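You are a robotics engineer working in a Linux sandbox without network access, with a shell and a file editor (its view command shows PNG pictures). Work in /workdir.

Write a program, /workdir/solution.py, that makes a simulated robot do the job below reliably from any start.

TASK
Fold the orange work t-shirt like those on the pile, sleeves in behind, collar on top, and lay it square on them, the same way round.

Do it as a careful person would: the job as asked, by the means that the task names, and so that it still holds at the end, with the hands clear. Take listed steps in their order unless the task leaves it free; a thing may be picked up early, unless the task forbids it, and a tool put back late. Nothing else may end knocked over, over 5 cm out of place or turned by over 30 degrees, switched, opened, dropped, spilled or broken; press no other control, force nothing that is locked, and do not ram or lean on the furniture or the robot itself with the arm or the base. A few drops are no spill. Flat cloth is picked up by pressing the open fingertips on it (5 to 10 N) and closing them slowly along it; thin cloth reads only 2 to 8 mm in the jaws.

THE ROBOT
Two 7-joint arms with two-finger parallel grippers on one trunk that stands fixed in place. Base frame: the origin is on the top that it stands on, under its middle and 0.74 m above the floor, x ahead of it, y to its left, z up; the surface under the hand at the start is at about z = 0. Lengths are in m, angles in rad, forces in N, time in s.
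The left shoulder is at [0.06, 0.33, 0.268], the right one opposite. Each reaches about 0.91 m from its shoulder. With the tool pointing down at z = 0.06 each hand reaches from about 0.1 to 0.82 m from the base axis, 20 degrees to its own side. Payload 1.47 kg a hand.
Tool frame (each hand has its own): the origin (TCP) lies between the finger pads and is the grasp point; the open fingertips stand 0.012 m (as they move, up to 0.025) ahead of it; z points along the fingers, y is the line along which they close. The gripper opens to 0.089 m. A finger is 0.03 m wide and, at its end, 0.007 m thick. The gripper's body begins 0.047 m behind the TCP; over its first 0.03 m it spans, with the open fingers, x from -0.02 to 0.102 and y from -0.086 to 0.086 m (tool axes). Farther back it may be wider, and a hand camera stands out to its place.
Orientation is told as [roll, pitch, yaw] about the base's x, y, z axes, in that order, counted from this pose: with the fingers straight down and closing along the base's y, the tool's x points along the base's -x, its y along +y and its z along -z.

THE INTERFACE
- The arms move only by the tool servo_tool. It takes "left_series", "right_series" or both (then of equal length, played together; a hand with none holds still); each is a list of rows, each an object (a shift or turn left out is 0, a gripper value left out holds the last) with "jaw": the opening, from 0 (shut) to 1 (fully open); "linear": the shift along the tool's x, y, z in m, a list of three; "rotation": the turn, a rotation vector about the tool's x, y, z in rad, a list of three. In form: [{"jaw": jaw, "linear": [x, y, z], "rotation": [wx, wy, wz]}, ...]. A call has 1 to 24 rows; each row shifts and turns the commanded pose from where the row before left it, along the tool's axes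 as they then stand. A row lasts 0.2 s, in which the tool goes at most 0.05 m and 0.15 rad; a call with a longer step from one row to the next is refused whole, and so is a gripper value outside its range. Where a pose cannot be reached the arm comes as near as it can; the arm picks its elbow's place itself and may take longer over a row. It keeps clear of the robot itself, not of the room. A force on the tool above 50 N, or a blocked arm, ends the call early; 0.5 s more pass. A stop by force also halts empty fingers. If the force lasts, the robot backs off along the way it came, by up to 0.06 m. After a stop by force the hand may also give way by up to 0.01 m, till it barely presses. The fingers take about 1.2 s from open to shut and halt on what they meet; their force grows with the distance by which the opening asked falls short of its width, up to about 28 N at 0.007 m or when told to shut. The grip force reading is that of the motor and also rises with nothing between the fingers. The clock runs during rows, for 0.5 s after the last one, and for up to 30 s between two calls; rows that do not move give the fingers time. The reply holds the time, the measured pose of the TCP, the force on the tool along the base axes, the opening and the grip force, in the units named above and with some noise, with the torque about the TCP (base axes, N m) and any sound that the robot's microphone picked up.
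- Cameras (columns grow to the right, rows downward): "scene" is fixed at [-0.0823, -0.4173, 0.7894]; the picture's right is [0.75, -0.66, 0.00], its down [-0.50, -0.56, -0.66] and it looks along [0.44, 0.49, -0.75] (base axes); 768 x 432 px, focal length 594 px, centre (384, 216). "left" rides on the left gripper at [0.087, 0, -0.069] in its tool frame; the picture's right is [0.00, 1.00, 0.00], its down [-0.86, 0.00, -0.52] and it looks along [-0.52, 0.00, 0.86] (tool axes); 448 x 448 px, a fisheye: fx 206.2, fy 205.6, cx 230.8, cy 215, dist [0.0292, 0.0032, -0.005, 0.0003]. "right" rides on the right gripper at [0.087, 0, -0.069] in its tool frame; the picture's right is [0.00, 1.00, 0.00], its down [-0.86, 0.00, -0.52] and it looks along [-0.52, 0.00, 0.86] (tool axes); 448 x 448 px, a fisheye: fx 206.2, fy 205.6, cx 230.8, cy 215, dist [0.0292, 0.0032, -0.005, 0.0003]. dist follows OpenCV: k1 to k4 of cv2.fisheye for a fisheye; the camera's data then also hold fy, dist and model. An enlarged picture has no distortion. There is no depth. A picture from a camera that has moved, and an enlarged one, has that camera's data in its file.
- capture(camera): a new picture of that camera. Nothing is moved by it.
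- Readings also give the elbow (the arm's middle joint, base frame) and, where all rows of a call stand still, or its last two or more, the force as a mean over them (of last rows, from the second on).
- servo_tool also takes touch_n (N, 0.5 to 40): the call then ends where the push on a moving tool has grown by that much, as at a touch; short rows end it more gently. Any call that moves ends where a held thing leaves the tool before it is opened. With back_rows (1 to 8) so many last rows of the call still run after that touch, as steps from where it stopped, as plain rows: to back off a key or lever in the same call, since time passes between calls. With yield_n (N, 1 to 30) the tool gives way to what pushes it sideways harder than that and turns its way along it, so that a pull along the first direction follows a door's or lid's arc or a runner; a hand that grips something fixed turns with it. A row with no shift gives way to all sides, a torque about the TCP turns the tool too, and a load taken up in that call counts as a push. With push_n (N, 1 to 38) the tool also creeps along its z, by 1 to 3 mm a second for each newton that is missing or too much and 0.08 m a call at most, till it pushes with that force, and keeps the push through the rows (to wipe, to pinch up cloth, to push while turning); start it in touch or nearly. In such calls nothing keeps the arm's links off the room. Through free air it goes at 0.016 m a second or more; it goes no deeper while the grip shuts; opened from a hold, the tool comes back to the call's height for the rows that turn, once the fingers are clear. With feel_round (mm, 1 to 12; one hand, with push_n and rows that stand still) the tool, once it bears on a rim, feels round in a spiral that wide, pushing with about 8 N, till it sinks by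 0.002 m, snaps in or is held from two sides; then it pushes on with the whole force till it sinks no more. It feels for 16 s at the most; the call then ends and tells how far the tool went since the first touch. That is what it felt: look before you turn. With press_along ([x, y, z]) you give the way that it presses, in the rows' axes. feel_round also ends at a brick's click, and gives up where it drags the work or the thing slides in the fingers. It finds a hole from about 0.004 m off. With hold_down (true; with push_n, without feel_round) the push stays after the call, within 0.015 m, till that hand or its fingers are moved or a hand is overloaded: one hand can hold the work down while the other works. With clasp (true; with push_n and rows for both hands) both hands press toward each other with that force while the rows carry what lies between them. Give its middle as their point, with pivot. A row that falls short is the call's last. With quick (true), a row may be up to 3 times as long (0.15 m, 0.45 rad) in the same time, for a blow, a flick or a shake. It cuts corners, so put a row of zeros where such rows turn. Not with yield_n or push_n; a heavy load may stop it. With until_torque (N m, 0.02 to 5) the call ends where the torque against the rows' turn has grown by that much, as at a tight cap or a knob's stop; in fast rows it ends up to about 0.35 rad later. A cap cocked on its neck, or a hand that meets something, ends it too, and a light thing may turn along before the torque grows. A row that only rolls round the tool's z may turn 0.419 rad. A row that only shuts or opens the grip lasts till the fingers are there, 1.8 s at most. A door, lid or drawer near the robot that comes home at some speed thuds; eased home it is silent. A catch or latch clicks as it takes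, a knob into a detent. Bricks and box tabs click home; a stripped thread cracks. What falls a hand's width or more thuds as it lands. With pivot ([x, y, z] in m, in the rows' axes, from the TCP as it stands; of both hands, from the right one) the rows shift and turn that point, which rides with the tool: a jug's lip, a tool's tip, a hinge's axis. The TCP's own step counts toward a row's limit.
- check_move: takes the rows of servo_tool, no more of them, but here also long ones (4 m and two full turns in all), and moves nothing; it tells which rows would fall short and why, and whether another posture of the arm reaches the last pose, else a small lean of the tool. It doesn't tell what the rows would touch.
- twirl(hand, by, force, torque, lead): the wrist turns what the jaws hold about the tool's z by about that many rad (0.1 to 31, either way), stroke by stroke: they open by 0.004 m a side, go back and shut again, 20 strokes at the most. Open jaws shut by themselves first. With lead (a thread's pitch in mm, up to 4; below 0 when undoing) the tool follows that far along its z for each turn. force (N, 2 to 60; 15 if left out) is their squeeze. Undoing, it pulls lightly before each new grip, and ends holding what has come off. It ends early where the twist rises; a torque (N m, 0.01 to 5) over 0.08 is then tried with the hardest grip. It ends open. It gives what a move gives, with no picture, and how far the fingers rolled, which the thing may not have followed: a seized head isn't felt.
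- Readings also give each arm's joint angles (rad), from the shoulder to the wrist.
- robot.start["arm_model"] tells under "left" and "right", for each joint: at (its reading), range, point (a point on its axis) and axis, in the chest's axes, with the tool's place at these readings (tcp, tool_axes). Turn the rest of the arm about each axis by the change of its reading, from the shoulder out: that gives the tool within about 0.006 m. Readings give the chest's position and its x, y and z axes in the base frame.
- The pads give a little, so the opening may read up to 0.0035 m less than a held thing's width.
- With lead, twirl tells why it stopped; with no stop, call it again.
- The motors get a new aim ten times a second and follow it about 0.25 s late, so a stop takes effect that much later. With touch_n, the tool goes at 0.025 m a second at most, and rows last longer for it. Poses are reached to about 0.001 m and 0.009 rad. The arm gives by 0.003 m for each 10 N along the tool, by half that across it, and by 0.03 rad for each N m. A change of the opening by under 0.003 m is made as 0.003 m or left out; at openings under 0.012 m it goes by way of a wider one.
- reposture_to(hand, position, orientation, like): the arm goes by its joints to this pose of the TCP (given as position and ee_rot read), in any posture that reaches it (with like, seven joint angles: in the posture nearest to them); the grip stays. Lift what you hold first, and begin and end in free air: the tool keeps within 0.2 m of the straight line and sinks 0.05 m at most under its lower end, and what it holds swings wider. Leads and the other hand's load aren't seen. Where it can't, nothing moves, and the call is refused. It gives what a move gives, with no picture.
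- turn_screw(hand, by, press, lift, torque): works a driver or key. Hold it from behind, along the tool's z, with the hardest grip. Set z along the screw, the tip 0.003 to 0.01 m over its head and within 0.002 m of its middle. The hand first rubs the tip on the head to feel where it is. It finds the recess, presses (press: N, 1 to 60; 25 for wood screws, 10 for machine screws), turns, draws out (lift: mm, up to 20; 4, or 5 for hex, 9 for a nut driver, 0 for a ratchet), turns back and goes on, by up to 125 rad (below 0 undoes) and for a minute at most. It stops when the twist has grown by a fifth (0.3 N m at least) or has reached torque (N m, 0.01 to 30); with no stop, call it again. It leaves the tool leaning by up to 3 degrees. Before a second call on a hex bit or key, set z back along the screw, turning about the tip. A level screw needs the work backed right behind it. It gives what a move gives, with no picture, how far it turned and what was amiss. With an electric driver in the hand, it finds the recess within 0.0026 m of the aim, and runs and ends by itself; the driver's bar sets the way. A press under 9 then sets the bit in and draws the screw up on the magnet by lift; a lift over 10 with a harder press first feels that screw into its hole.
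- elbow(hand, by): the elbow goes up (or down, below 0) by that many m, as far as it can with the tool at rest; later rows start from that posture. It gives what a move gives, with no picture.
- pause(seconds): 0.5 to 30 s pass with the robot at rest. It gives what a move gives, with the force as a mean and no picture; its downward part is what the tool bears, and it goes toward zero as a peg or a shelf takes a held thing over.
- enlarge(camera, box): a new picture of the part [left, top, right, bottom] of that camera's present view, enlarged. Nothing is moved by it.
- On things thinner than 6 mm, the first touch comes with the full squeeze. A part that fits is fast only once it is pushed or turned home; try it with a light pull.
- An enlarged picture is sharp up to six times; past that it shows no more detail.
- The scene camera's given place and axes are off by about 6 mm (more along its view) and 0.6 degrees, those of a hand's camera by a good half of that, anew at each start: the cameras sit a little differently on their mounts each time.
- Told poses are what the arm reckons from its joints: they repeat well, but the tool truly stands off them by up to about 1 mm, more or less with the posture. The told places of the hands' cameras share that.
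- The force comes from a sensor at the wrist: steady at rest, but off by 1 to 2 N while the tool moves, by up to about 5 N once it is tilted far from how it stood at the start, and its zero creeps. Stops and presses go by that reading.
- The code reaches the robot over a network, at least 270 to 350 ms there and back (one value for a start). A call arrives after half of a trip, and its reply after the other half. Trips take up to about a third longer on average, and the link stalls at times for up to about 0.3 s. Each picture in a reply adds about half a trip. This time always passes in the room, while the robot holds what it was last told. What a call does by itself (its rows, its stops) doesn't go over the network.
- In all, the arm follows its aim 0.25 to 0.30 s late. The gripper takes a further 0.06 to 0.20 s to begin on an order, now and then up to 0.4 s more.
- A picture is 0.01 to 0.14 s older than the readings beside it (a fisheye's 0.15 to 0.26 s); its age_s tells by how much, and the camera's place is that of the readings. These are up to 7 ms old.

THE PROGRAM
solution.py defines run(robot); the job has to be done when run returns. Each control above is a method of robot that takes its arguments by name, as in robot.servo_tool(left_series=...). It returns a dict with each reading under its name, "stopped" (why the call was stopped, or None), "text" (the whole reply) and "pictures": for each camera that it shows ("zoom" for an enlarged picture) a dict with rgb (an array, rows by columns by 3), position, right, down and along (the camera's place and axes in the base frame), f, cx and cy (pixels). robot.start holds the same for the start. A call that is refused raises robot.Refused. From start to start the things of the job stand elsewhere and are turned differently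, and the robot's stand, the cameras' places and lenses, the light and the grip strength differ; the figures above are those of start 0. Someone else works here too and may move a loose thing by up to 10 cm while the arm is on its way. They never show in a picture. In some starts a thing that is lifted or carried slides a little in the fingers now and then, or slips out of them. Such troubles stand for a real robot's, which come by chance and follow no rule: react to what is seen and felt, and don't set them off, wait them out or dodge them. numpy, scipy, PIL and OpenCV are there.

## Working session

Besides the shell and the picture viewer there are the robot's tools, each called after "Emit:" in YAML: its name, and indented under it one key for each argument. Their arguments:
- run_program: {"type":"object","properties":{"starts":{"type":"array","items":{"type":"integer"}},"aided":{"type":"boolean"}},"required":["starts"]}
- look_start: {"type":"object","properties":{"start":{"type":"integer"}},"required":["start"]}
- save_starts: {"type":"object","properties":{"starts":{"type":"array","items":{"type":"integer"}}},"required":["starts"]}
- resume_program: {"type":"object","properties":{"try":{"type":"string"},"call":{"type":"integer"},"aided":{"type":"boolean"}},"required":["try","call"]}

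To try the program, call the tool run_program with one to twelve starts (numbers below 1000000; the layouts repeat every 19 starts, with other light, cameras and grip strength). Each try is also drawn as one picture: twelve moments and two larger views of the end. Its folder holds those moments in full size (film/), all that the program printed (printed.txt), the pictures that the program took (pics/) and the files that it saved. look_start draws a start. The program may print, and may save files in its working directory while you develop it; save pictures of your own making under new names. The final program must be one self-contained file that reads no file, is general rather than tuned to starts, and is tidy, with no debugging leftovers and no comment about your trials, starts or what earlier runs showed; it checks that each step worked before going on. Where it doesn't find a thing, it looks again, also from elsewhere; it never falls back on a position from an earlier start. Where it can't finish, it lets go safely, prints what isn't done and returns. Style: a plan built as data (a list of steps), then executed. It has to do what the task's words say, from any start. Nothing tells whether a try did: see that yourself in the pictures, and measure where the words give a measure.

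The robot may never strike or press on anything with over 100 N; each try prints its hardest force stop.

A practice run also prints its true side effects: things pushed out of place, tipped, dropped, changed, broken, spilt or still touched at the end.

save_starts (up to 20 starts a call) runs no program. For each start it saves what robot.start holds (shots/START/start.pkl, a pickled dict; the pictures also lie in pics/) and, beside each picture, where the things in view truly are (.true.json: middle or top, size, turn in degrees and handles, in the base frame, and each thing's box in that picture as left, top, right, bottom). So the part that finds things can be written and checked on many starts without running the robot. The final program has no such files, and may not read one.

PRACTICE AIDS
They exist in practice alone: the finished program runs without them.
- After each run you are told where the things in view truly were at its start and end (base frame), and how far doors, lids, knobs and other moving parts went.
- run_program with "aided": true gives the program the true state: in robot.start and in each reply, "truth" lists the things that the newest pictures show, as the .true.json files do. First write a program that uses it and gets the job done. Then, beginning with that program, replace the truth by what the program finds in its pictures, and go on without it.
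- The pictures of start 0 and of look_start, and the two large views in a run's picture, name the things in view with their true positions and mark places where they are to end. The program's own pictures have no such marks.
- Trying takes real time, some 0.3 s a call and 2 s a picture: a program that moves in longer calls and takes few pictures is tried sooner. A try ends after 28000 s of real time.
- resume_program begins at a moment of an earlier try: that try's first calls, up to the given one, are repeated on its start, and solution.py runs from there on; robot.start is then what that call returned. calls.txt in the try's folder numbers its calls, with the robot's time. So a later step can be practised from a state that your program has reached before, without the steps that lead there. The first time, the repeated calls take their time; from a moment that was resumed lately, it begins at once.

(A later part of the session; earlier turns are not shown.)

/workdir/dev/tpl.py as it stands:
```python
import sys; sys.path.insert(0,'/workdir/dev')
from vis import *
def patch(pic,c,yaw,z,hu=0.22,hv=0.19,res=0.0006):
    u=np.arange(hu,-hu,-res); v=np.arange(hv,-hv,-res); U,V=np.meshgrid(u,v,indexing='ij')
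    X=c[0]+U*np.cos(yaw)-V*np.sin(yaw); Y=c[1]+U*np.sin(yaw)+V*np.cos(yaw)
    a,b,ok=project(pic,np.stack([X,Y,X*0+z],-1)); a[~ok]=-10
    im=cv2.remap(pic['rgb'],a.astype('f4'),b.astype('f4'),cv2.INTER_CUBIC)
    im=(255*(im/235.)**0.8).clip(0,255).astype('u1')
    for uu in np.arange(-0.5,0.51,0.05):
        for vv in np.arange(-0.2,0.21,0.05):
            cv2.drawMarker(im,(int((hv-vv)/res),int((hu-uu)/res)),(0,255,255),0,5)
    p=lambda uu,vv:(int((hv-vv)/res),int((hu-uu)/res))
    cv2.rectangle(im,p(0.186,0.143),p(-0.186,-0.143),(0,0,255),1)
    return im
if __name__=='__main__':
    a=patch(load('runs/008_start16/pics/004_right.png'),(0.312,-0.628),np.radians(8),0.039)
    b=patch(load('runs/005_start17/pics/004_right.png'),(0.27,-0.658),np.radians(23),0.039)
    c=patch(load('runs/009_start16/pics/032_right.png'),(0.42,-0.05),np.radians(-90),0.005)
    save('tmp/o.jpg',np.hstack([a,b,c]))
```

View /workdir/tmp/o.jpg

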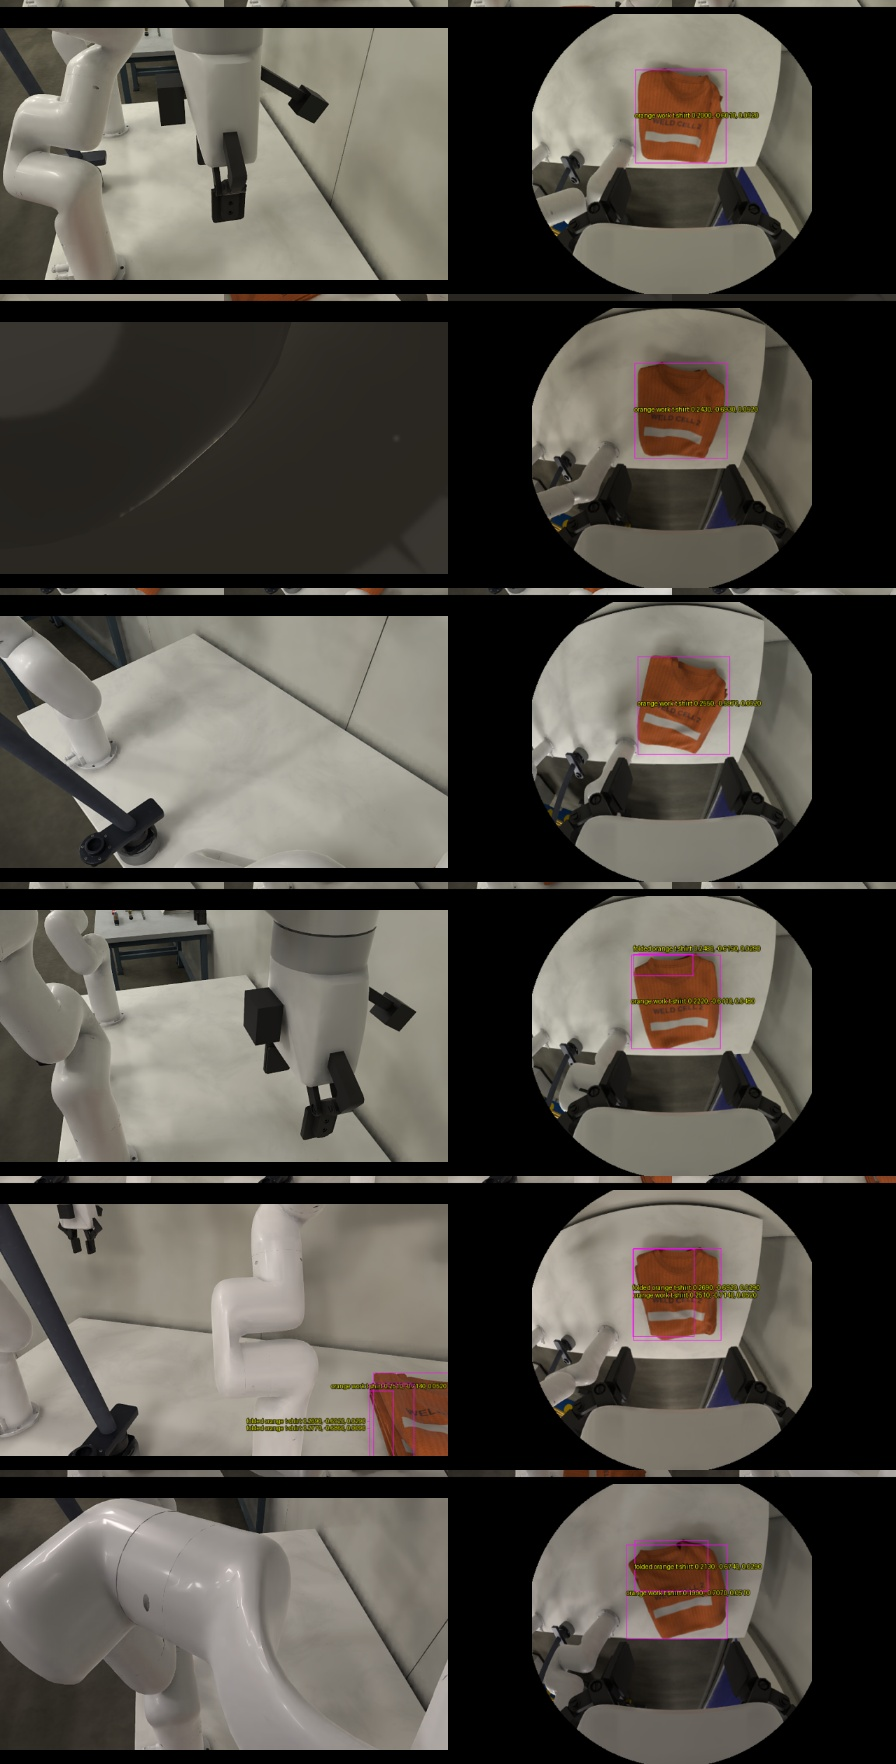

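```bash
cd /workdir && ls -la --time-style=+%H:%M dev runs | grep -v '_start' ; ls runs | sed 's/_start.*//' | uniq -c | tr '\n' ' '; for f in e2 e3 e4 e5; do echo "=== $f"; cut -c1-170 dev/$f.py | head -70; done
```

```text
dev:
total 220
drwxr-xr-x 2 agent agent  4096 14:17 .
drwxr-xr-x 8 agent agent  4096 08:12 ..
-rwxr-xr-x 1 agent agent   178 12:35 build.sh
-rw-r--r-- 1 agent agent 13353 12:37 c1_base.py
-rw-r--r-- 1 agent agent 15390 13:27 c2_job.py
-rw-r--r-- 1 agent agent  2637 12:35 dbg.py
-rw-r--r-- 1 agent agent   574 08:22 e1.py
-rw-r--r-- 1 agent agent  3827 08:31 e2.py
-rw-r--r-- 1 agent agent  3247 08:46 e3.py
-rw-r--r-- 1 agent agent  4275 09:10 e4.py
-rw-r--r-- 1 agent agent  8216 09:31 e5.py
-rw-r--r-- 1 agent agent  1575 10:16 e6.py
-rw-r--r-- 1 agent agent  6496 10:32 e7.py
-rw-r--r-- 1 agent agent  2043 10:27 e7a.py
-rw-r--r-- 1 agent agent  6517 11:17 e8.py
-rw-r--r-- 1 agent agent   936 12:19 heap.py
-rw-r--r-- 1 agent agent   422 09:10 keys.py
-rw-r--r-- 1 agent agent  1874 08:15 kin.py
-rw-r--r-- 1 agent agent   354 09:25 last.py
-rw-r--r-- 1 agent agent  2985 08:12 lib0.py
-rw-r--r-- 1 agent agent  9250 08:46 lib1.py
-rw-r--r-- 1 agent agent 10384 09:10 lib2.py
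-rw-r--r-- 1 agent agent 12658 11:17 lib3.py
-rw-r--r-- 1 agent agent  3263 11:17 lib4.py
-rw-r--r-- 1 agent agent  2258 09:31 mock.py
-rw-r--r-- 1 agent agent  3373 12:37 mock2.py
-rw-r--r-- 1 agent agent   896 08:42 mont.py
-rw-r--r-- 1 agent agent   478 11:13 nth.py
-rw-r--r-- 1 agent agent   765 08:42 pp.py
-rw-r--r-- 1 agent agent  1847 13:18 sel.py
-rw-r--r-- 1 agent agent  1143 12:13 stack.py
-rw-r--r-- 1 agent agent  1410 14:17 tab.py
-rw-r--r-- 1 agent agent   626 08:42 tops.py
-rw-r--r-- 1 agent agent  1116 09:26 tpl.py
-rw-r--r-- 1 agent agent   659 12:35 v15.py
-rw-r--r-- 1 agent agent   640 13:27 v16.py
-rw-r--r-- 1 agent agent  1733 08:11 vis.py

runs:
total 404
drwxr-xr-x 101 agent agent 4096 13:29 .
drwxr-xr-x   8 agent agent 4096 08:12 ..
      1 002       1 003       1 004       4 005       2 007       4 008      12 009      12 010       6 011       8 012      12 013      12 014      12 015      12 016 === e2
def near_yaw(y, centre):
    return centre + (y - centre + PI / 2) % PI - PI / 2
def shirt_outline(pic, z=0.003):
    bs = blobs(orange(top_view(pic, z)))
    return outline(max(bs, key=lambda b: GRID[b][:, 1].max()))
def corner_near(pic, p):
    return min(corners(shirt_outline(pic)), key=lambda c: np.linalg.norm(c["p"] - np.asarray(p)[:2]))
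def survey(A):
    s = 1 if A.last["right_joint angles"][6] > 0 else -1
    A.go(left=[((0.40, 0.0, 0.38), rot(1.5)), ((0.40, 0.0, 0.42), rot(3.0))],
         right=[((0.38, -0.5, 0.38), rot(s * 1.5)), ((0.38, -0.55, 0.38), rot(PI))])
def take_hem(A):
    pic = A.look("left")
    a = corner_near(pic, A.truth["own_corners"][0])
    g = a["p"] + 0.025 * a["back"] + 0.02 * a["fwd"]
    yaw = ang(a["fwd"]) % (2 * PI)
    A.go(left=[(at(g, 0.12), rot(yaw), 0.05), (at(g, 0.045),)], right=[((0.36, -0.3, 0.36), rot(PI + 0.6))])
    A.pinch({"left": g})
    A.go(step=0.035, left=[(at(g, 0.08),), ((0.52, 0.06, 0.15), rot(yaw + 0.2)), ((0.53, 0.05, 0.33), rot(3.5))]); A.show("pulled")
    pic = A.look("right"); A.look("scene")
    b = corner_near(pic, A.truth["own_corners"][1]); print(b)
    g = b["p"] + 0.025 * b["fwd"] + 0.02 * b["back"]
    g = b["p"] + 0.025 * b["back"] + 0.02 * b["fwd"]
    yaw = (ang(b["back"]) + PI) % (2 * PI)
    A.go(right=[(at(g + [0, -0.03], 0.2), rot(yaw), 0.05), (at(g, 0.08),)]); A.show("over B")
    b = corner_near(A.look("right"), b["p"]); print(b)
    g = b["p"] + 0.025 * b["back"] + 0.02 * b["fwd"]
    A.go(right=[(at(g, 0.045),)])
    A.pinch({"right": g})
    return g
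def both(c, yaw, z, half, lean):
    """left and right poses on a line through c; yaw = 0 has the line along y"""
    d = vec(yaw + PI / 2)
    R = rot(1.5 * PI + yaw, lean * vec(yaw))
    return (at(np.array(c) + half * d, z), R), (at(np.array(c) - half * d, z), R)
def go2(A, stations, **kw):
    ps = [both(*s) for s in stations]
    return A.go(left=[p[0] for p in ps], right=[p[1] for p in ps], **kw)
def run(robot):
    A = Arms(robot)
    var = {0.3906: 0, 0.4629: 1, 0.4623: 2}.get(robot.start["left_position"][0], 0)
    print("variant", var)
    survey(A)
    g = take_hem(A)
    A.go(right=[(at(g, 0.1),)])
    go2(A, [((0.40, -0.02), -0.9, 0.33, 0.2, 0), ((0.40, 0), -0.3, 0.45, 0.215, 0.3), ((0.40, 0), 0, 0.65, 0.215, 1.0), ((0.40, 0), 0, 0.9, 0.22, 1.5)])
    A.show("hung"); A.look("scene"); A.look("left"); A.look("right")
    if var != 1:
        rows = {h: [] for h in HANDS}
        for dx in (0.1, 0.1, -0.1, -0.1, 0.1, 0.1, -0.1, -0.1, 0.0, 0.0):
            for h in HANDS: rows[h].append((A.cmd[h][0] + [dx * 0.6, 0, 0], A.cmd[h][1], None))
        A.play(rows, quick=True); A.show("shaken"); A.look("scene"); A.look("scene"); A.look("left")
    go2(A, [((0.40, 0), 0, 0.9, 0.23, 1.5)]); A.show("stretched"); A.look("scene")
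    if var == 0:
        go2(A, [((0.22, 0), 0, 0.84, 0.225, 1.3), ((0.22, 0), 0, 0.72, 0.225, 1.1), ((0.56, 0), 0, 0.35, 0.225, 0.3)])
        A.show("laid"); A.look("scene"); A.look("left"); A.look("right")
        go2(A, [((0.56, 0), 0, 0.2, 0.225, 0.0), ((0.45, 0), 0, 0.12, 0.225, 0.0), ((0.38, 0), 0, 0.04, 0.225, 0.0)])
    else:
        go2(A, [((0.54, 0), 0, 0.86, 0.225, 1.4), ((0.54, 0), 0, 0.72, 0.225, 1.1), ((0.25, 0), 0, 0.35, 0.225, 0.0)])
        A.show("laid"); A.look("scene"); A.look("left"); A.look("right")
        go2(A, [((0.22, 0), 0, 0.2, 0.225, 0.0), ((0.28, 0), 0, 0.12, 0.225, 0.0), ((0.36, 0), 0, 0.04, 0.225, 0.0)])
    A.show("down"); A.look("scene")
    A.go(left=[(None, None, 0.05)], right=[(None, None, 0.05)])
    A.go(left=[(at(A.cmd["left"][0], 0.15),), ((0.42, 0.15, 0.42), rot(PI), FULL)], right=[(at(A.cmd["right"][0], 0.15),), ((0.42, -0.2, 0.42), rot(PI), FULL)])
    A.show("end"); A.look("scene"); A.look("left"); A.look("right")
    robot.pause(seconds=3); A.show("paused")
=== e3
def run(robot):
    A = Arms(robot)
    var = {0.3906: 0, 0.4629: 1, 0.4623: 2, 0.4596: 3}.get(robot.start["left_position"][0], 0)
    print("variant", var)
    survey(A)
    pic = A.look("left")
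    a = corner_near(pic, A.truth["own_corners"][0]); s = corner_near(pic, A.truth["own_corners"][2])
    s = corner_near(A.look("right"), s["p"]); print(s)
    gs = s["p"] + 0.025 * s["back"] + 0.015 * s["fwd"]
    ys = (ang(s["back"])) % (2 * PI)
    if var in (1, 3):
        g = a["p"] + 0.02 * a["back"] + 0.015 * a["fwd"]
        yaw = ang(a["fwd"]) % (2 * PI)
        A.go(left=[(at(g, 0.12), rot(yaw), 0.04), (at(g, 0.045),)], right=[((0.36, -0.3, 0.36), rot(PI + 0.6))])
        A.nip({"left": g})
        A.go(step=0.04, left=[((0.52, 0.06, 0.15), rot(yaw + 0.2)), ((0.53, 0.05, 0.30), rot(3.5)), ((0.56, 0.2, 0.08), rot(3.6)), (None, None, 0.04), ((0.52, 0.2, 0.2),)
        pic = A.look("right"); s = corner_near(pic, A.truth["own_corners"][2]); print(s)
        gs = s["p"] + 0.025 * s["back"] + 0.015 * s["fwd"]; ys = (ang(s["back"])) % (2 * PI)
        A.go(right=[(at(gs, 0.12), rot(ys), 0.04), (at(gs, 0.045),)])
        A.nip({"right": gs})
    else:
        A.go(right=[(at(gs, 0.12), rot(ys), 0.04), (at(gs, 0.045),)], left=[((0.3, 0.08, 0.36), rot(2.6))])
        A.nip({"right": gs}, slow=var == 2)
        A.go(step=0.04, right=[((0.5, -0.3, 0.2), rot(ys - 0.4)), ((0.53, -0.25, 0.42), rot(2.3))]); A.show("pulled")
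    pic = A.look("left"); A.look("scene")
    b = corner_near(pic, A.truth["own_corners"][1]); print(b)
    g = b["p"] + 0.015 * b["back"] + 0.015 * b["fwd"]
    yaw = (ang(b["fwd"]) + PI) % (2 * PI)
    A.go(left=[(at(g + [0.02, 0.02], 0.2), rot(yaw), 0.04), (at(g, 0.09),)]); A.show("over B")
    b = corner_near(A.look("left"), b["p"]); print(b)
    g = b["p"] + 0.015 * b["back"] + 0.015 * b["fwd"]
    A.nip({"left": g}, slow=var == 2)
    R = lambda l: rot(PI / 2, (l, 0))
    A.go(left=[((0.27, 0.15, 0.25), rot(2.0)), ((0.36, 0.3, 0.5), R(0.3)), ((0.36, 0.33, 0.72), R(0.9))],
         right=[((0.45, -0.22, 0.42), rot(1.9)), ((0.36, -0.18, 0.6), R(0.5)), ((0.36, -0.18, 0.80), R(1.0))])
    A.show("hung"); A.look("scene")
    for y in (-0.2, -0.22):
        A.go(right=[((0.36, y, 0.80),)]); A.show("stretch")
        A.look("scene")
        if A.last["right_force"][1] - A.last["left_force"][1] > 6: break
    A.look("left"); A.look("right")
    A.go(left=[((0.24, 0.36, 0.68), R(0.6)), ((0.22, 0.37, 0.62), R(0.3)), ((0.56, 0.39, 0.16), R(0.0))],
         right=[((0.16, -0.16, 0.76), R(0.8)), ((0.15, -0.15, 0.70), R(0.6)), ((0.56, -0.13, 0.24), R(0.0))])
    A.show("laid"); A.look("scene"); A.look("left"); A.look("right")
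    A.go(step=0.03, left=[((0.58, 0.39, 0.11),), ((0.54, 0.39, 0.07),), ((0.49, 0.39, 0.035),)],
         right=[((0.58, -0.13, 0.19),), ((0.49, -0.13, 0.12),), ((0.40, -0.13, 0.035),)])
    A.show("down"); A.look("scene"); A.look("left"); A.look("right")
    A.go(left=[(None, None, 0.04), (at(A.cmd["left"][0], 0.15),), ((0.42, 0.3, 0.42), rot(PI), FULL)], right=[(None, None, 0.04), (at(A.cmd["right"][0], 0.15),), ((0.42, 
    A.show("end"); A.look("scene"); A.look("left"); A.look("right")
=== e4
def finish(A, y=(0.3, -0.08)):
    A.go(**{h: [(None, None, 0.04), (A.cmd[h][0] + [0, 0, 0.12],), ((0.42, yy, 0.42), rot(PI), FULL)] for h, yy in zip(HANDS, y)})
    A.show("end"); A.look("scene"); A.look("left"); A.look("right")
def run(robot):
    A = Arms(robot); var = variant(robot); say("variant", var)
    survey(A)
    PL = shirt_outline(A.look("left"))
    a = corner_on(PL, A.truth["own_corners"][0]); s = corner_on(PL, A.truth["own_corners"][2])
    d = {3: 0.02, 4: 0.02, 5: 0.02, 7: 0.02, 8: 0.215, 9: 0.10}.get(var, 0.18)
    g, t = edge_spot(PL, s["i"], d, 0.018)
    ys = near_yaw(ang(t) + PI / 2, PI + 0.3)
    if var == 5:
        ga, ta = edge_spot(PL, a["i"], 0.025, 0.018); ya = near_yaw(ang(ta) + PI / 2, PI)
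        go2(A, left=[(at(ga, 0.12), ya, 0.04), (at(ga, 0.045), ya)], right=[(at(g, 0.12), ys, 0.04), (at(g, 0.045), ys)])
        A.nip({"left": ga, "right": g})
        go2(A, step=0.03, left=[((0.50, 0.3, 0.08), ya + 0.3), ((0.55, 0.5, 0.04), ya + 0.5)], right=[((0.52, -0.27, 0.08), ys - 0.2), ((0.56, -0.25, 0.04), ys - 0.4)])
        A.show("stretched"); return finish(A)
    if var == 10:
        c = np.array(A.truth["own_corners"][3][:2]) + [-0.02, -0.02]
        go2(A, left=[(at(c, 0.15), PI, 0.0), (at(c, 0.07), PI)], right=[((0.45, -0.35, 0.3), PI)])
        go2(A, left=[(at(c, 0.025), PI)], opts=dict(touch_n=5)); A.sync(["left"]); A.show("pinned")
        g, t = edge_spot(PL, s["i"], 0.02, 0.018); ys = near_yaw(ang(t) + PI / 2, PI + 0.3)
        go2(A, right=[(at(g, 0.12), ys, 0.04), (at(g, 0.045), ys)]); A.nip({"right": g})
        go2(A, step=0.02, right=[(at(g + [0.14, -0.04], 0.05), ys + 0.5)]); A.show("pulled")
        return finish(A, (0.1, -0.3))
    go2(A, right=[(at(g, 0.12), ys, 0.04), (at(g, 0.045), ys)], left=[((0.3, 0.12, 0.36), 2.6)])
    A.nip({"right": g})
    if var == 4:
        go2(A, step=0.03, right=[((0.58, -0.33, 0.05), ys + 0.6)]); return finish(A, (0.1, -0.3))
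    if var == 6:
        go2(A, step=0.04, right=[((0.32, -0.1, 0.2), ys), ((0.3, 0.05, 0.42), ys), ((0.5, -0.3, 0.04), ys + 0.3)]); return finish(A, (0.1, -0.3))
    if var == 7:
        go2(A, step=0.04, right=[((0.36, -0.15, 0.25), ys), ((0.32, 0.08, 0.5), ys), ((0.55, -0.35, 0.04), ys + 0.3)]); return finish(A, (0.1, -0.3))
    zp = 0.42 - 0.8 * d
    go2(A, step=0.04, right=[((0.5, -0.25 + 0.3 * d, 0.15), ys - 0.4), ((0.55, -0.22, zp), 2.3)]); A.show("pulled")
    P = shirt_outline(A.look("left")); A.look("scene")
    b = corner_on(P, A.truth["own_corners"][1])
    db = 0.02 if var in (3, 11) else 0.097
    g, t = edge_spot(P, b["i"], -db, 0.016); yaw = near_yaw(ang(t) + PI / 2, 2.7); print(b, g, yaw)
    go2(A, left=[(at(g + [0.02, 0.02], 0.2), yaw, 0.04), (at(g, 0.09), yaw)]); A.show("over B")
    P = shirt_outline(A.look("left")); b = corner_on(P, b["p"])
    g2, t = edge_spot(P, b["i"], -db, 0.016); print(g, g2)
    A.nip({"left": g2 if np.linalg.norm(g2 - g) < 0.025 else g})
    H = PI / 2
    up = 0.36 - 0.85 * d - (0.24 - db)          # how much farther out the right hand holds
    zl = 0.58 + 0.097 - db
    span = 0.55 + 0.2 * d
    yl = 0.42; yr = yl - span
    go2(A, left=[((0.3, 0.18, 0.22), 2.0), ((0.36, yl - 0.08, 0.42), H), ((0.36, yl - 0.03, zl + 0.03), H)],
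        right=[((0.45, -0.18, zp + 0.05), 1.9), ((0.36, yr, 0.45 + up), H), ((0.36, yr, zl + 0.03 + up), H)])
    A.show("hung"); A.look("scene")
    go2(A, left=[((0.36, yl, zl + 0.03), H)]); A.show("stretch"); A.look("scene"); A.look("left"); A.look("right")
    def both(*pts, **kw):
        go2(A, left=[((p[0], yl, p[1]), H) for p in pts], right=[((p[-2], yr, p[-1]), H) for p in pts], **kw)
    if var in (0, 8):
        k = 0.31 if var == 0 else 0.29
        both((0.33, k + 0.23, 0.33, k + 0.23 + up), (0.56, k, 0.56, k + up), step=0.03); A.show("mid"); A.look("scene"); A.look("left"); A.look("right")
        both((0.56 - k + 0.03, 0.03, 0.56 - k + 0.03 - up, 0.03), step=0.03)
    elif var == 2:
        both((0.22, 0.55, 0.17, 0.62), (0.24, 0.41, 0.22, 0.47), (0.60, 0.03, 0.61, 0.03), step=0.03)
    else:
        both((0.58, zl, 0.58, zl + up), (0.60, zl - 0.16, 0.58, zl - 0.16 + up), step=0.04)
        both((0.25, 0.03, 0.16 if up < 0.09 else 0.14, 0.03), step=0.03)
    A.show("down"); A.look("scene")
    finish(A)
=== e5
H = PI / 2
def grab(A, spots, gap=0.04, floor=0.0, lift=0.03):
    """hands stand above; two calls so that the press is logged"""
    poses = {}
    for h, xy in spots.items():
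        R = A.cmd[h][1]; z = floor + tip(gap); top = max(A.cmd[h][0][2] - z, 0.02)
        poses[h] = [(at(xy, z + dz), R, gap) for dz in (0.66 * top + 0.004, 0.33 * top + 0.008, 0.01, 0.004, 0.0)]
    A.play(poses); A.show("pressed")
    for h, xy in spots.items():
        R = A.cmd[h][1]
        ws = [w for w in (0.07, 0.055, 0.04) if w < gap - 0.005]
        ps = [(at(xy, floor + tip(w)), R, w) for w in ws]
        z = floor + tip(min(gap, 0.04))
        poses[h] = ps + [(at(xy, z), R, 0.0), (at(xy, z + 0.002), R, 0.0), (at(xy, z + 0.012), R, 0.0), (at(xy, z + lift), R, 0.0)]
    A.play(poses); A.show("grabbed")
def tuck(A, yl, yr, up, k, extra, xf=0.56):
    def both(pts, **kw):
        go2(A, left=[((p[0], yl, p[1]), H) for p in pts], right=[((p[-2], yr, p[-1]), H) for p in pts], **kw)
    xe = xf - k + 0.03 - extra
    both([(xf - 0.23, k + 0.23, xf - 0.23, k + 0.23 + up), (xf, k, xf, k + up), (xe, 0.03, xe - up, 0.03)], step=0.035)
    A.show("tucked")
def release(A, hands, gap=0.04, back=None):
    return {h: [(None, None, gap), (A.cmd[h][0] + (0, 0, 0.1) if back is None else A.cmd[h][0] + at(0.015 * back, 0.02),)] for h in hands}
def run(robot):
    A = Arms(robot); var = variant(robot); say("variant", var)
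    survey(A)
    PL = shirt_outline(A.look("left"))
    s = corner_on(PL, A.truth["own_corners"][2])
    pile = Front(A.look("right"), 0.036, (0.2, -0.6), (1, 0)); print("PILE", pile)
    g, t = edge_spot(PL, s["i"], 0.18, 0.018)
    ys = near_yaw(ang(t) + H, PI + 0.3)
    go2(A, right=[(at(g, 0.12), ys, 0.04), (at(g, 0.045), ys)], left=[((0.3, 0.15, 0.36), 2.6)])
    A.nip({"right": g})
    go2(A, step=0.04, right=[((0.5, -0.19, 0.16), ys - 0.4), ((0.55, -0.16, 0.34), 2.3)]); A.show("pulled")
    P = shirt_outline(A.look("left"))
    b = corner_on(P, A.truth["own_corners"][1])
    g, t = edge_spot(P, b["i"], -0.1, 0.016); yaw = near_yaw(ang(t) + H, 2.7); print(b, g, yaw)
    go2(A, left=[(at(g + [0.02, 0.02], 0.2), yaw, 0.04), (at(g, 0.09), yaw)]); A.show("over B")
    P = shirt_outline(A.look("left")); b = corner_on(P, b["p"])
    g2, t = edge_spot(P, b["i"], -0.1, 0.016); print(g, g2)
    A.nip({"left": g2 if np.linalg.norm(g2 - g) < 0.025 else g})
    yl = 0.36; yr = yl - 0.586; up = 0.064
    go2(A, left=[((0.3, 0.15, 0.22), 2.0), ((0.34, yl - 0.07, 0.42), H), ((0.33, yl, 0.60), H)],
        right=[((0.45, -0.2, 0.38), 1.9), ((0.36, yr, 0.5), H), ((0.33, yr, 0.60 + up), H)])
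    A.show("hung")
    tuck(A, yl, yr, up, 0.333, 0.0, 0.575)
    go2(A, right=[(A.cmd["right"][0], H, 0.04), (A.cmd["right"][0] + (0, 0, 0.1), H), ((0.40, -0.2, 0.30), H)])
    F = Front(A.look("right"), 0.005, (0.42, -0.03), (0, -1)); print("PASS1", F)
    half = 0.142
    p1 = F.world(F.ends(-half)[1] - 0.016, -half); yaw = near_yaw(ang(F.u), H)
    go2(A, right=[(at(p1, 0.1), yaw), (at(p1, 0.05), yaw)])
    A.nip({"right": p1})
    span = np.linalg.norm(p1 - A.cmd["left"][0][:2]) + 0.005; print("span", span)
    yr = yl - span
    go2(A, left=[((0.40, yl, 0.2), H), ((0.33, yl, 0.60), H)], right=[((0.40, yr, 0.2), H), ((0.33, yr, 0.60), H)]); A.show("hung2"); A.look("scene")
    k, extra = [(0.333, 0.0), (0.333, 0.02), (0.32, 0.03), (0.325, 0.015)][var % 4]
    tuck(A, yl, yr, 0.0, k, extra, 0.575)
    go2(A, left=[(A.cmd["left"][0], H, 0.04), (A.cmd["left"][0] + (0, 0, 0.1), H), ((0.40, 0.38, 0.36), 2.6)],
        right=[(A.cmd["right"][0], H, 0.04), (A.cmd["right"][0] + (0, 0, 0.1), H), ((0.45, -0.03, 0.42), PI)])
    F = Front(A.look("right"), 0.005, (0.42, -0.03), (0, -1)); print("PASS2", F); A.show("strip")
    us = F.local(F.top)[0] - 0.365
    v0, v1 = F.sides(us)
    L = 0.365
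    if var < 3:
        gl = (us, (v0 + v1) / 2); g = F.world(*gl); gap = (0.04, 0.085, 0.06)[var]
        yaw = near_yaw(ang(F.u) + H, 2 * PI)
        go2(A, right=[((0.42, -0.02, 0.25), 4.7), (at(g, 0.12), yaw, gap), (at(g, 0.055), yaw)], left=[((0.33, 0.5, 0.36), 2.6)])
        grab(A, {"right": g}, gap, 0.001)
        lead = g + F.u * (0.3 if var == 2 else 0.08)
        go2(A, step=0.035, right=[(at(lead, 0.36), yaw), (at(lead, 0.48), yaw)]); A.show("lifted"); A.look("scene"); A.look("left")
```

```bash
cd /workdir && python3 dev/sel.py raw 016 4 right '_peek.*fold_in_half' 0 0 1 12 14 15 17 18 2 3 6 7 9
```

```text
(no output)
```

View /workdir/tmp/o.jpg

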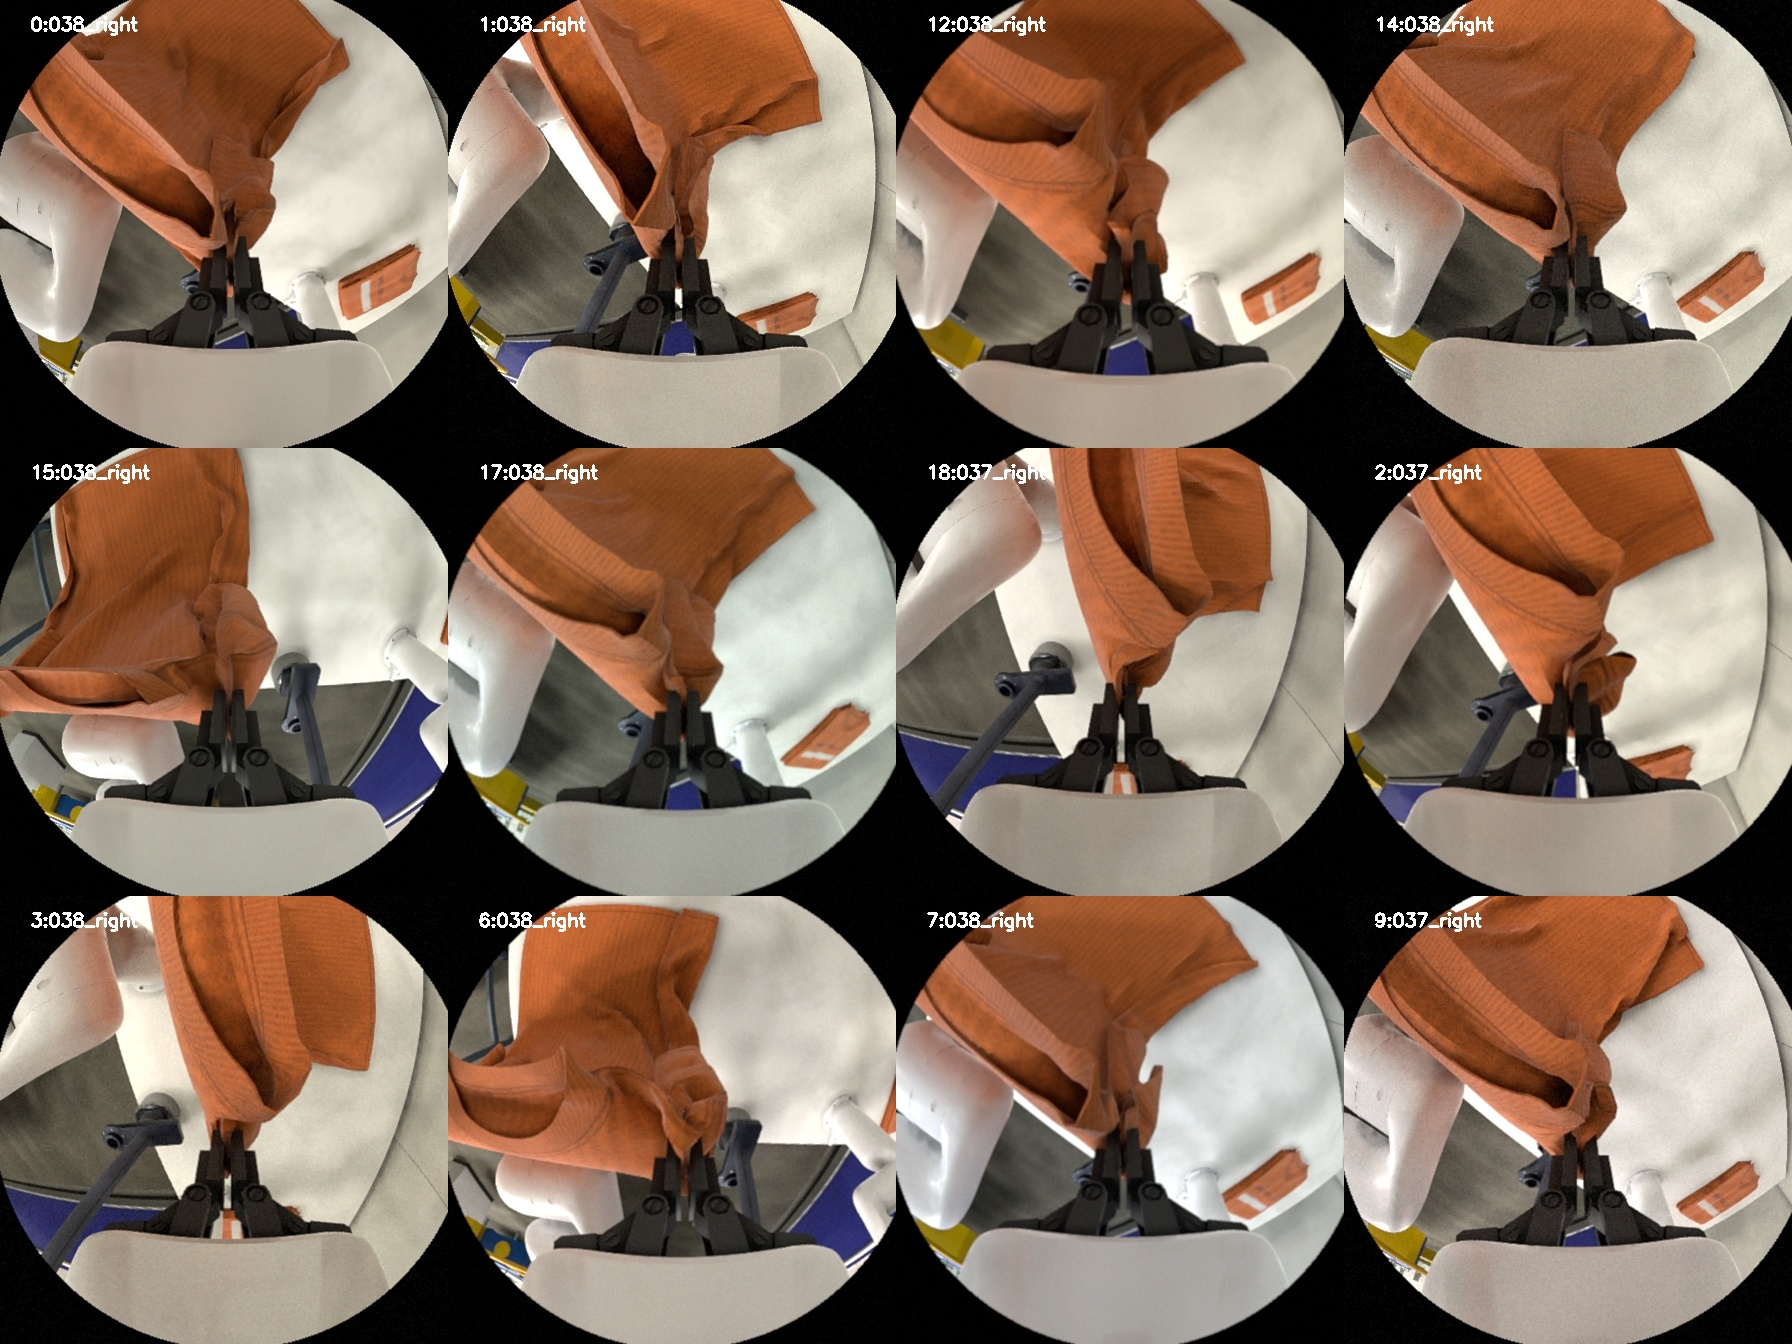

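```bash
cd /workdir && for s in 3 1 6 18; do echo "-- $s"; awk '/PINCH/{n++} n==3' runs/016_start$s/log.txt | grep -A2 'pinch:408' | tail -3 | cut -c1-120;  awk '/PINCH/{n++} n==4' runs/016_start$s/log.txt | grep -A2 '== fold_onto' | grep -v '^--' | cut -c1-130; done; python3 dev/sel.py raw 016 4 right '_peek.*fold_onto' 0,1,2,3 3 1 6
```

```text
-- 3
== pinch:408/_p:657 t=134.7 real 1337 
    l [0.5058, 0.1286, 0.0265] F [-1.5, -0.5, 4.3] M [-0.06, -0.05, -0.02] w 0.0639 1.0 q [0.51, 0.42, -0.05, 2.11, -0.1
    r [0.235, 0.1258, 0.0289] F [-0.8, 0.7, 12.1] M [0.13, -0.12, 0.02] w 0.0405 3.2 q [2.29, 0.84, -1.16, 2.11, 1.03, 0
== fold_onto_pile:561/<module>:74 t=139.4 real 1432 
    l [0.5056, 0.1815, 0.1199] F [-1.3, -0.3, -0.2] M [0.07, -0.02, 0.01] w 0.0075 22.6 q [0.38, 0.14, -0.05, 2.2, 0.01, 0.8, 0.38
    r [0.2318, 0.1529, 0.1184] F [0.8, 0.3, -0.3] M [-0.03, -0.05, 0.0] w 0.0039 23.8 q [2.35, 0.77, -1.32, 1.97, 0.85, 1.11, 0.6]
== fold_onto_pile:568/<module>:74 t=145.6 real 1552 
    l [0.4988, -0.2296, 0.571] F [-2.1, -0.2, 0.7] M [0.24, 0.22, -0.06] w 0.0075 21.6 q [0.75, 0.36, 0.22, 1.03, -0.12, 0.87, 1.0
    r [0.227, -0.2689, 0.567] F [2.5, 0.7, -0.6] M [-0.08, -0.04, -0.02] w 0.0039 24.1 q [2.54, 0.68, -2.84, 1.48, 0.26, 2.31, -0.
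== fold_onto_pile:571/<module>:74 t=152.6 real 1711 
    l [0.4828, -0.1048, 0.1593] F [-0.9, -0.6, 0.1] M [0.03, -0.09, 0.01] w 0.0072 22.0 q [0.66, 0.52, 0.18, 1.54, -0.1, 1.08, 0.9
    r [0.2096, -0.1458, 0.1575] F [0.5, 0.1, -0.1] M [0.01, -0.01, 0.0] w 0.0039 24.1 q [2.8, 1.54, -2.17, 2.79, 1.0, 1.73, -0.15]
== fold_onto_pile:573/<module>:74 t=156.1 real 1809 
    l [0.5003, -0.2786, 0.0791] F [-3.6, 0.4, 2.5] M [0.21, 0.03, 0.01] w 0.0072 22.1 q [0.86, 1.01, 0.15, 1.03, -0.16, 0.87, 1.13
    r [0.2293, -0.3191, 0.0778] F [2.2, 1.5, 2.5] M [0.13, -0.08, 0.0] w 0.0039 24.3 q [2.24, 1.18, -2.0, 2.96, 0.9, 1.44, -0.8]
-- 1
== pinch:408/_p:657 t=141.7 real 1475 
    l [0.5006, 0.1023, 0.0253] F [-0.5, 0.4, 3.5] M [-0.16, 0.02, -0.01] w 0.0704 0.4 q [0.52, 0.44, -0.02, 2.08, -0.16,
    r [0.2362, 0.1224, 0.031] F [-2.6, -2.9, 14.5] M [-0.41, 0.09, -0.06] w 0.0416 2.8 q [2.29, 0.84, -1.17, 2.1, 1.01, 
== fold_onto_pile:561/<module>:74 t=145.6 real 1550 
    l [0.5015, 0.1573, 0.1215] F [0.1, 0.8, -0.4] M [-0.05, 0.08, 0.0] w 0.0072 17.7 q [0.38, 0.16, -0.01, 2.18, 0.0, 0.8, 0.36]
    r [0.2336, 0.1511, 0.1206] F [0.7, 0.2, -0.6] M [-0.04, 0.02, -0.03] w 0.004 27.8 q [2.35, 0.76, -1.32, 1.97, 0.84, 1.12, 0.68
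== fold_onto_pile:568/<module>:74 t=152.1 real 1690 
    l [0.5092, -0.2312, 0.5702] F [-1.7, -0.4, -0.4] M [0.09, 0.08, 0.0] w 0.0068 17.9 q [0.75, 0.38, 0.22, 1.0, -0.13, 0.87, 1.04
    r [0.2423, -0.2653, 0.5696] F [1.9, 0.4, -0.7] M [-0.05, -0.01, -0.03] w 0.004 28.1 q [2.51, 0.64, -2.8, 1.44, 0.27, 2.3, -0.2
== fold_onto_pile:571/<module>:74 t=158.6 real 1835 
    l [0.4937, -0.1066, 0.1594] F [-0.1, 0.6, -0.5] M [-0.14, 0.0, 0.01] w 0.0068 17.5 q [0.65, 0.56, 0.18, 1.48, -0.11, 1.11, 0.9
    r [0.2266, -0.1412, 0.1595] F [0.6, 0.0, -0.3] M [0.02, 0.06, -0.03] w 0.004 28.2 q [2.76, 1.44, -2.15, 2.75, 0.98, 1.66, -0.1
== fold_onto_pile:573/<module>:74 t=162.5 real 1935 
    l [0.5101, -0.2813, 0.0798] F [-1.7, 0.7, 0.9] M [0.06, 0.1, -0.02] w 0.0068 17.8 q [0.85, 1.02, 0.15, 1.01, -0.17, 0.84, 1.11
    r [0.243, -0.3148, 0.0798] F [2.4, 1.4, 2.0] M [0.07, -0.03, -0.03] w 0.004 27.9 q [2.29, 1.15, -2.04, 2.96, 0.92, 1.37, -0.74
-- 6
== pinch:408/_p:657 t=143.5 real 1497 
    l [0.4352, 0.1301, 0.0266] F [-1.5, -1.0, 7.3] M [-0.12, 0.01, 0.0] w 0.0641 2.7 q [0.36, 0.27, 0.16, 2.35, -0.26, 0
    r [0.2144, 0.137, 0.0315] F [-1.6, -1.5, 14.9] M [-0.19, -0.05, -0.04] w 0.041 2.4 q [1.27, 0.39, -0.02, 2.17, 0.02,
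== fold_onto_pile:561/<module>:74 t=148.5 real 1632 
    l [0.4346, 0.1832, 0.1198] F [-1.3, -0.1, -0.3] M [0.06, 0.03, 0.02] w 0.0108 28.1 q [0.24, -0.06, 0.14, 2.44, 0.01, 0.75, 0.4
    r [0.212, 0.1636, 0.1193] F [1.2, 0.3, 0.1] M [-0.03, -0.05, 0.01] w 0.0061 13.1 q [1.28, 0.28, -0.0, 2.01, 0.0, 0.84, 1.21]
== fold_onto_pile:568/<module>:74 t=154.9 real 1804 
    l [0.4478, -0.2379, 0.5698] F [-3.7, 0.2, -0.8] M [0.03, 0.07, -0.01] w 0.0104 27.6 q [0.7, 0.33, 0.39, 1.03, -0.18, 0.99, 1.1
    r [0.2293, -0.2692, 0.5666] F [3.4, 0.6, -0.6] M [-0.06, -0.05, -0.02] w 0.005 27.8 q [1.16, -0.65, -0.28, 1.48, -0.21, 2.28, 
== fold_onto_pile:571/<module>:74 t=161.7 real 1991 
    l [0.4275, -0.0827, 0.1542] F [-0.8, -0.3, -0.2] M [-0.07, 0.0, 0.0] w 0.0101 26.9 q [0.56, 0.36, 0.32, 1.81, -0.13, 0.99, 1.0
    r [0.2063, -0.1138, 0.1533] F [0.9, 0.1, 0.1] M [0.03, -0.05, 0.0] w 0.005 27.8 q [1.12, -0.68, -0.16, 2.84, -0.11, 0.97, 0.95
== fold_onto_pile:573/<module>:74 t=165.8 real 2168 
    l [0.4489, -0.2862, 0.0809] F [-3.8, 2.6, 4.4] M [0.13, 0.18, -0.04] w 0.0101 27.9 q [0.87, 0.99, 0.26, 1.03, -0.25, 0.99, 1.2
    r [0.231, -0.3163, 0.0787] F [3.9, 2.5, 3.5] M [0.08, -0.13, -0.01] w 0.005 28.2 q [0.6, -0.77, -0.65, 3.02, -0.47, 1.08, 0.32
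-- 18
== pinch:408/_p:657 t=137.0 real 1439 
    l [0.5098, 0.1206, 0.0244] F [-1.8, 0.7, 6.0] M [-0.08, 0.02, -0.06] w 0.0639 1.0 q [0.21, 0.46, 0.26, 2.07, -0.34, 
    r [0.2504, 0.1188, 0.0294] F [-2.1, -1.3, 9.8] M [-0.07, 0.0, 0.04] w 0.0412 2.1 q [2.26, 0.87, -1.18, 2.1, 1.04, 0.
== fold_onto_pile:561/<module>:74 t=141.0 real 1524 
    l [0.5093, 0.1732, 0.1183] F [-0.5, 0.2, 0.3] M [0.0, -0.03, 0.0] w 0.0064 12.8 q [0.02, 0.18, 0.32, 2.18, -0.07, 0.8, 0.45]
    r [0.2482, 0.1479, 0.1217] F [0.3, 0.2, -0.1] M [0.0, -0.03, 0.02] w 0.0064 18.6 q [2.32, 0.78, -1.34, 1.96, 0.86, 1.14, 0.56]
== fold_onto_pile:568/<module>:74 t=147.5 real 1665 
    l [0.5066, -0.2279, 0.5661] F [-1.5, 0.5, -0.8] M [0.07, 0.01, -0.03] w 0.0064 13.1 q [0.55, 0.39, 0.52, 1.03, -0.3, 0.88, 1.1
    r [0.246, -0.2662, 0.5706] F [1.1, 0.2, -0.7] M [-0.01, -0.08, 0.01] w 0.006 18.3 q [2.5, 0.63, -2.8, 1.43, 0.27, 2.3, -0.29]
== fold_onto_pile:571/<module>:74 t=153.9 real 1794 
    l [0.4858, -0.0736, 0.1531] F [0.0, 0.2, 0.6] M [-0.09, 0.01, -0.02] w 0.006 12.8 q [0.37, 0.5, 0.48, 1.65, -0.26, 1.06, 1.03]
    r [0.2241, -0.1122, 0.1559] F [0.3, 0.1, 0.2] M [0.01, 0.0, 0.02] w 0.006 18.7 q [2.75, 1.45, -2.09, 2.7, 1.05, 1.68, -0.11]
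== fold_onto_pile:573/<module>:74 t=157.8 real 1881 
    l [0.5076, -0.2764, 0.0774] F [-1.7, 1.0, 2.0] M [0.09, 0.09, -0.01] w 0.0064 12.6 q [0.74, 1.04, 0.36, 1.0, -0.39, 0.89, 1.21
    r [0.2467, -0.3154, 0.0807] F [0.7, 2.2, 3.5] M [0.14, -0.1, 0.01] w 0.006 18.8 q [2.25, 1.19, -2.01, 2.95, 0.95, 1.4, -0.79]
```

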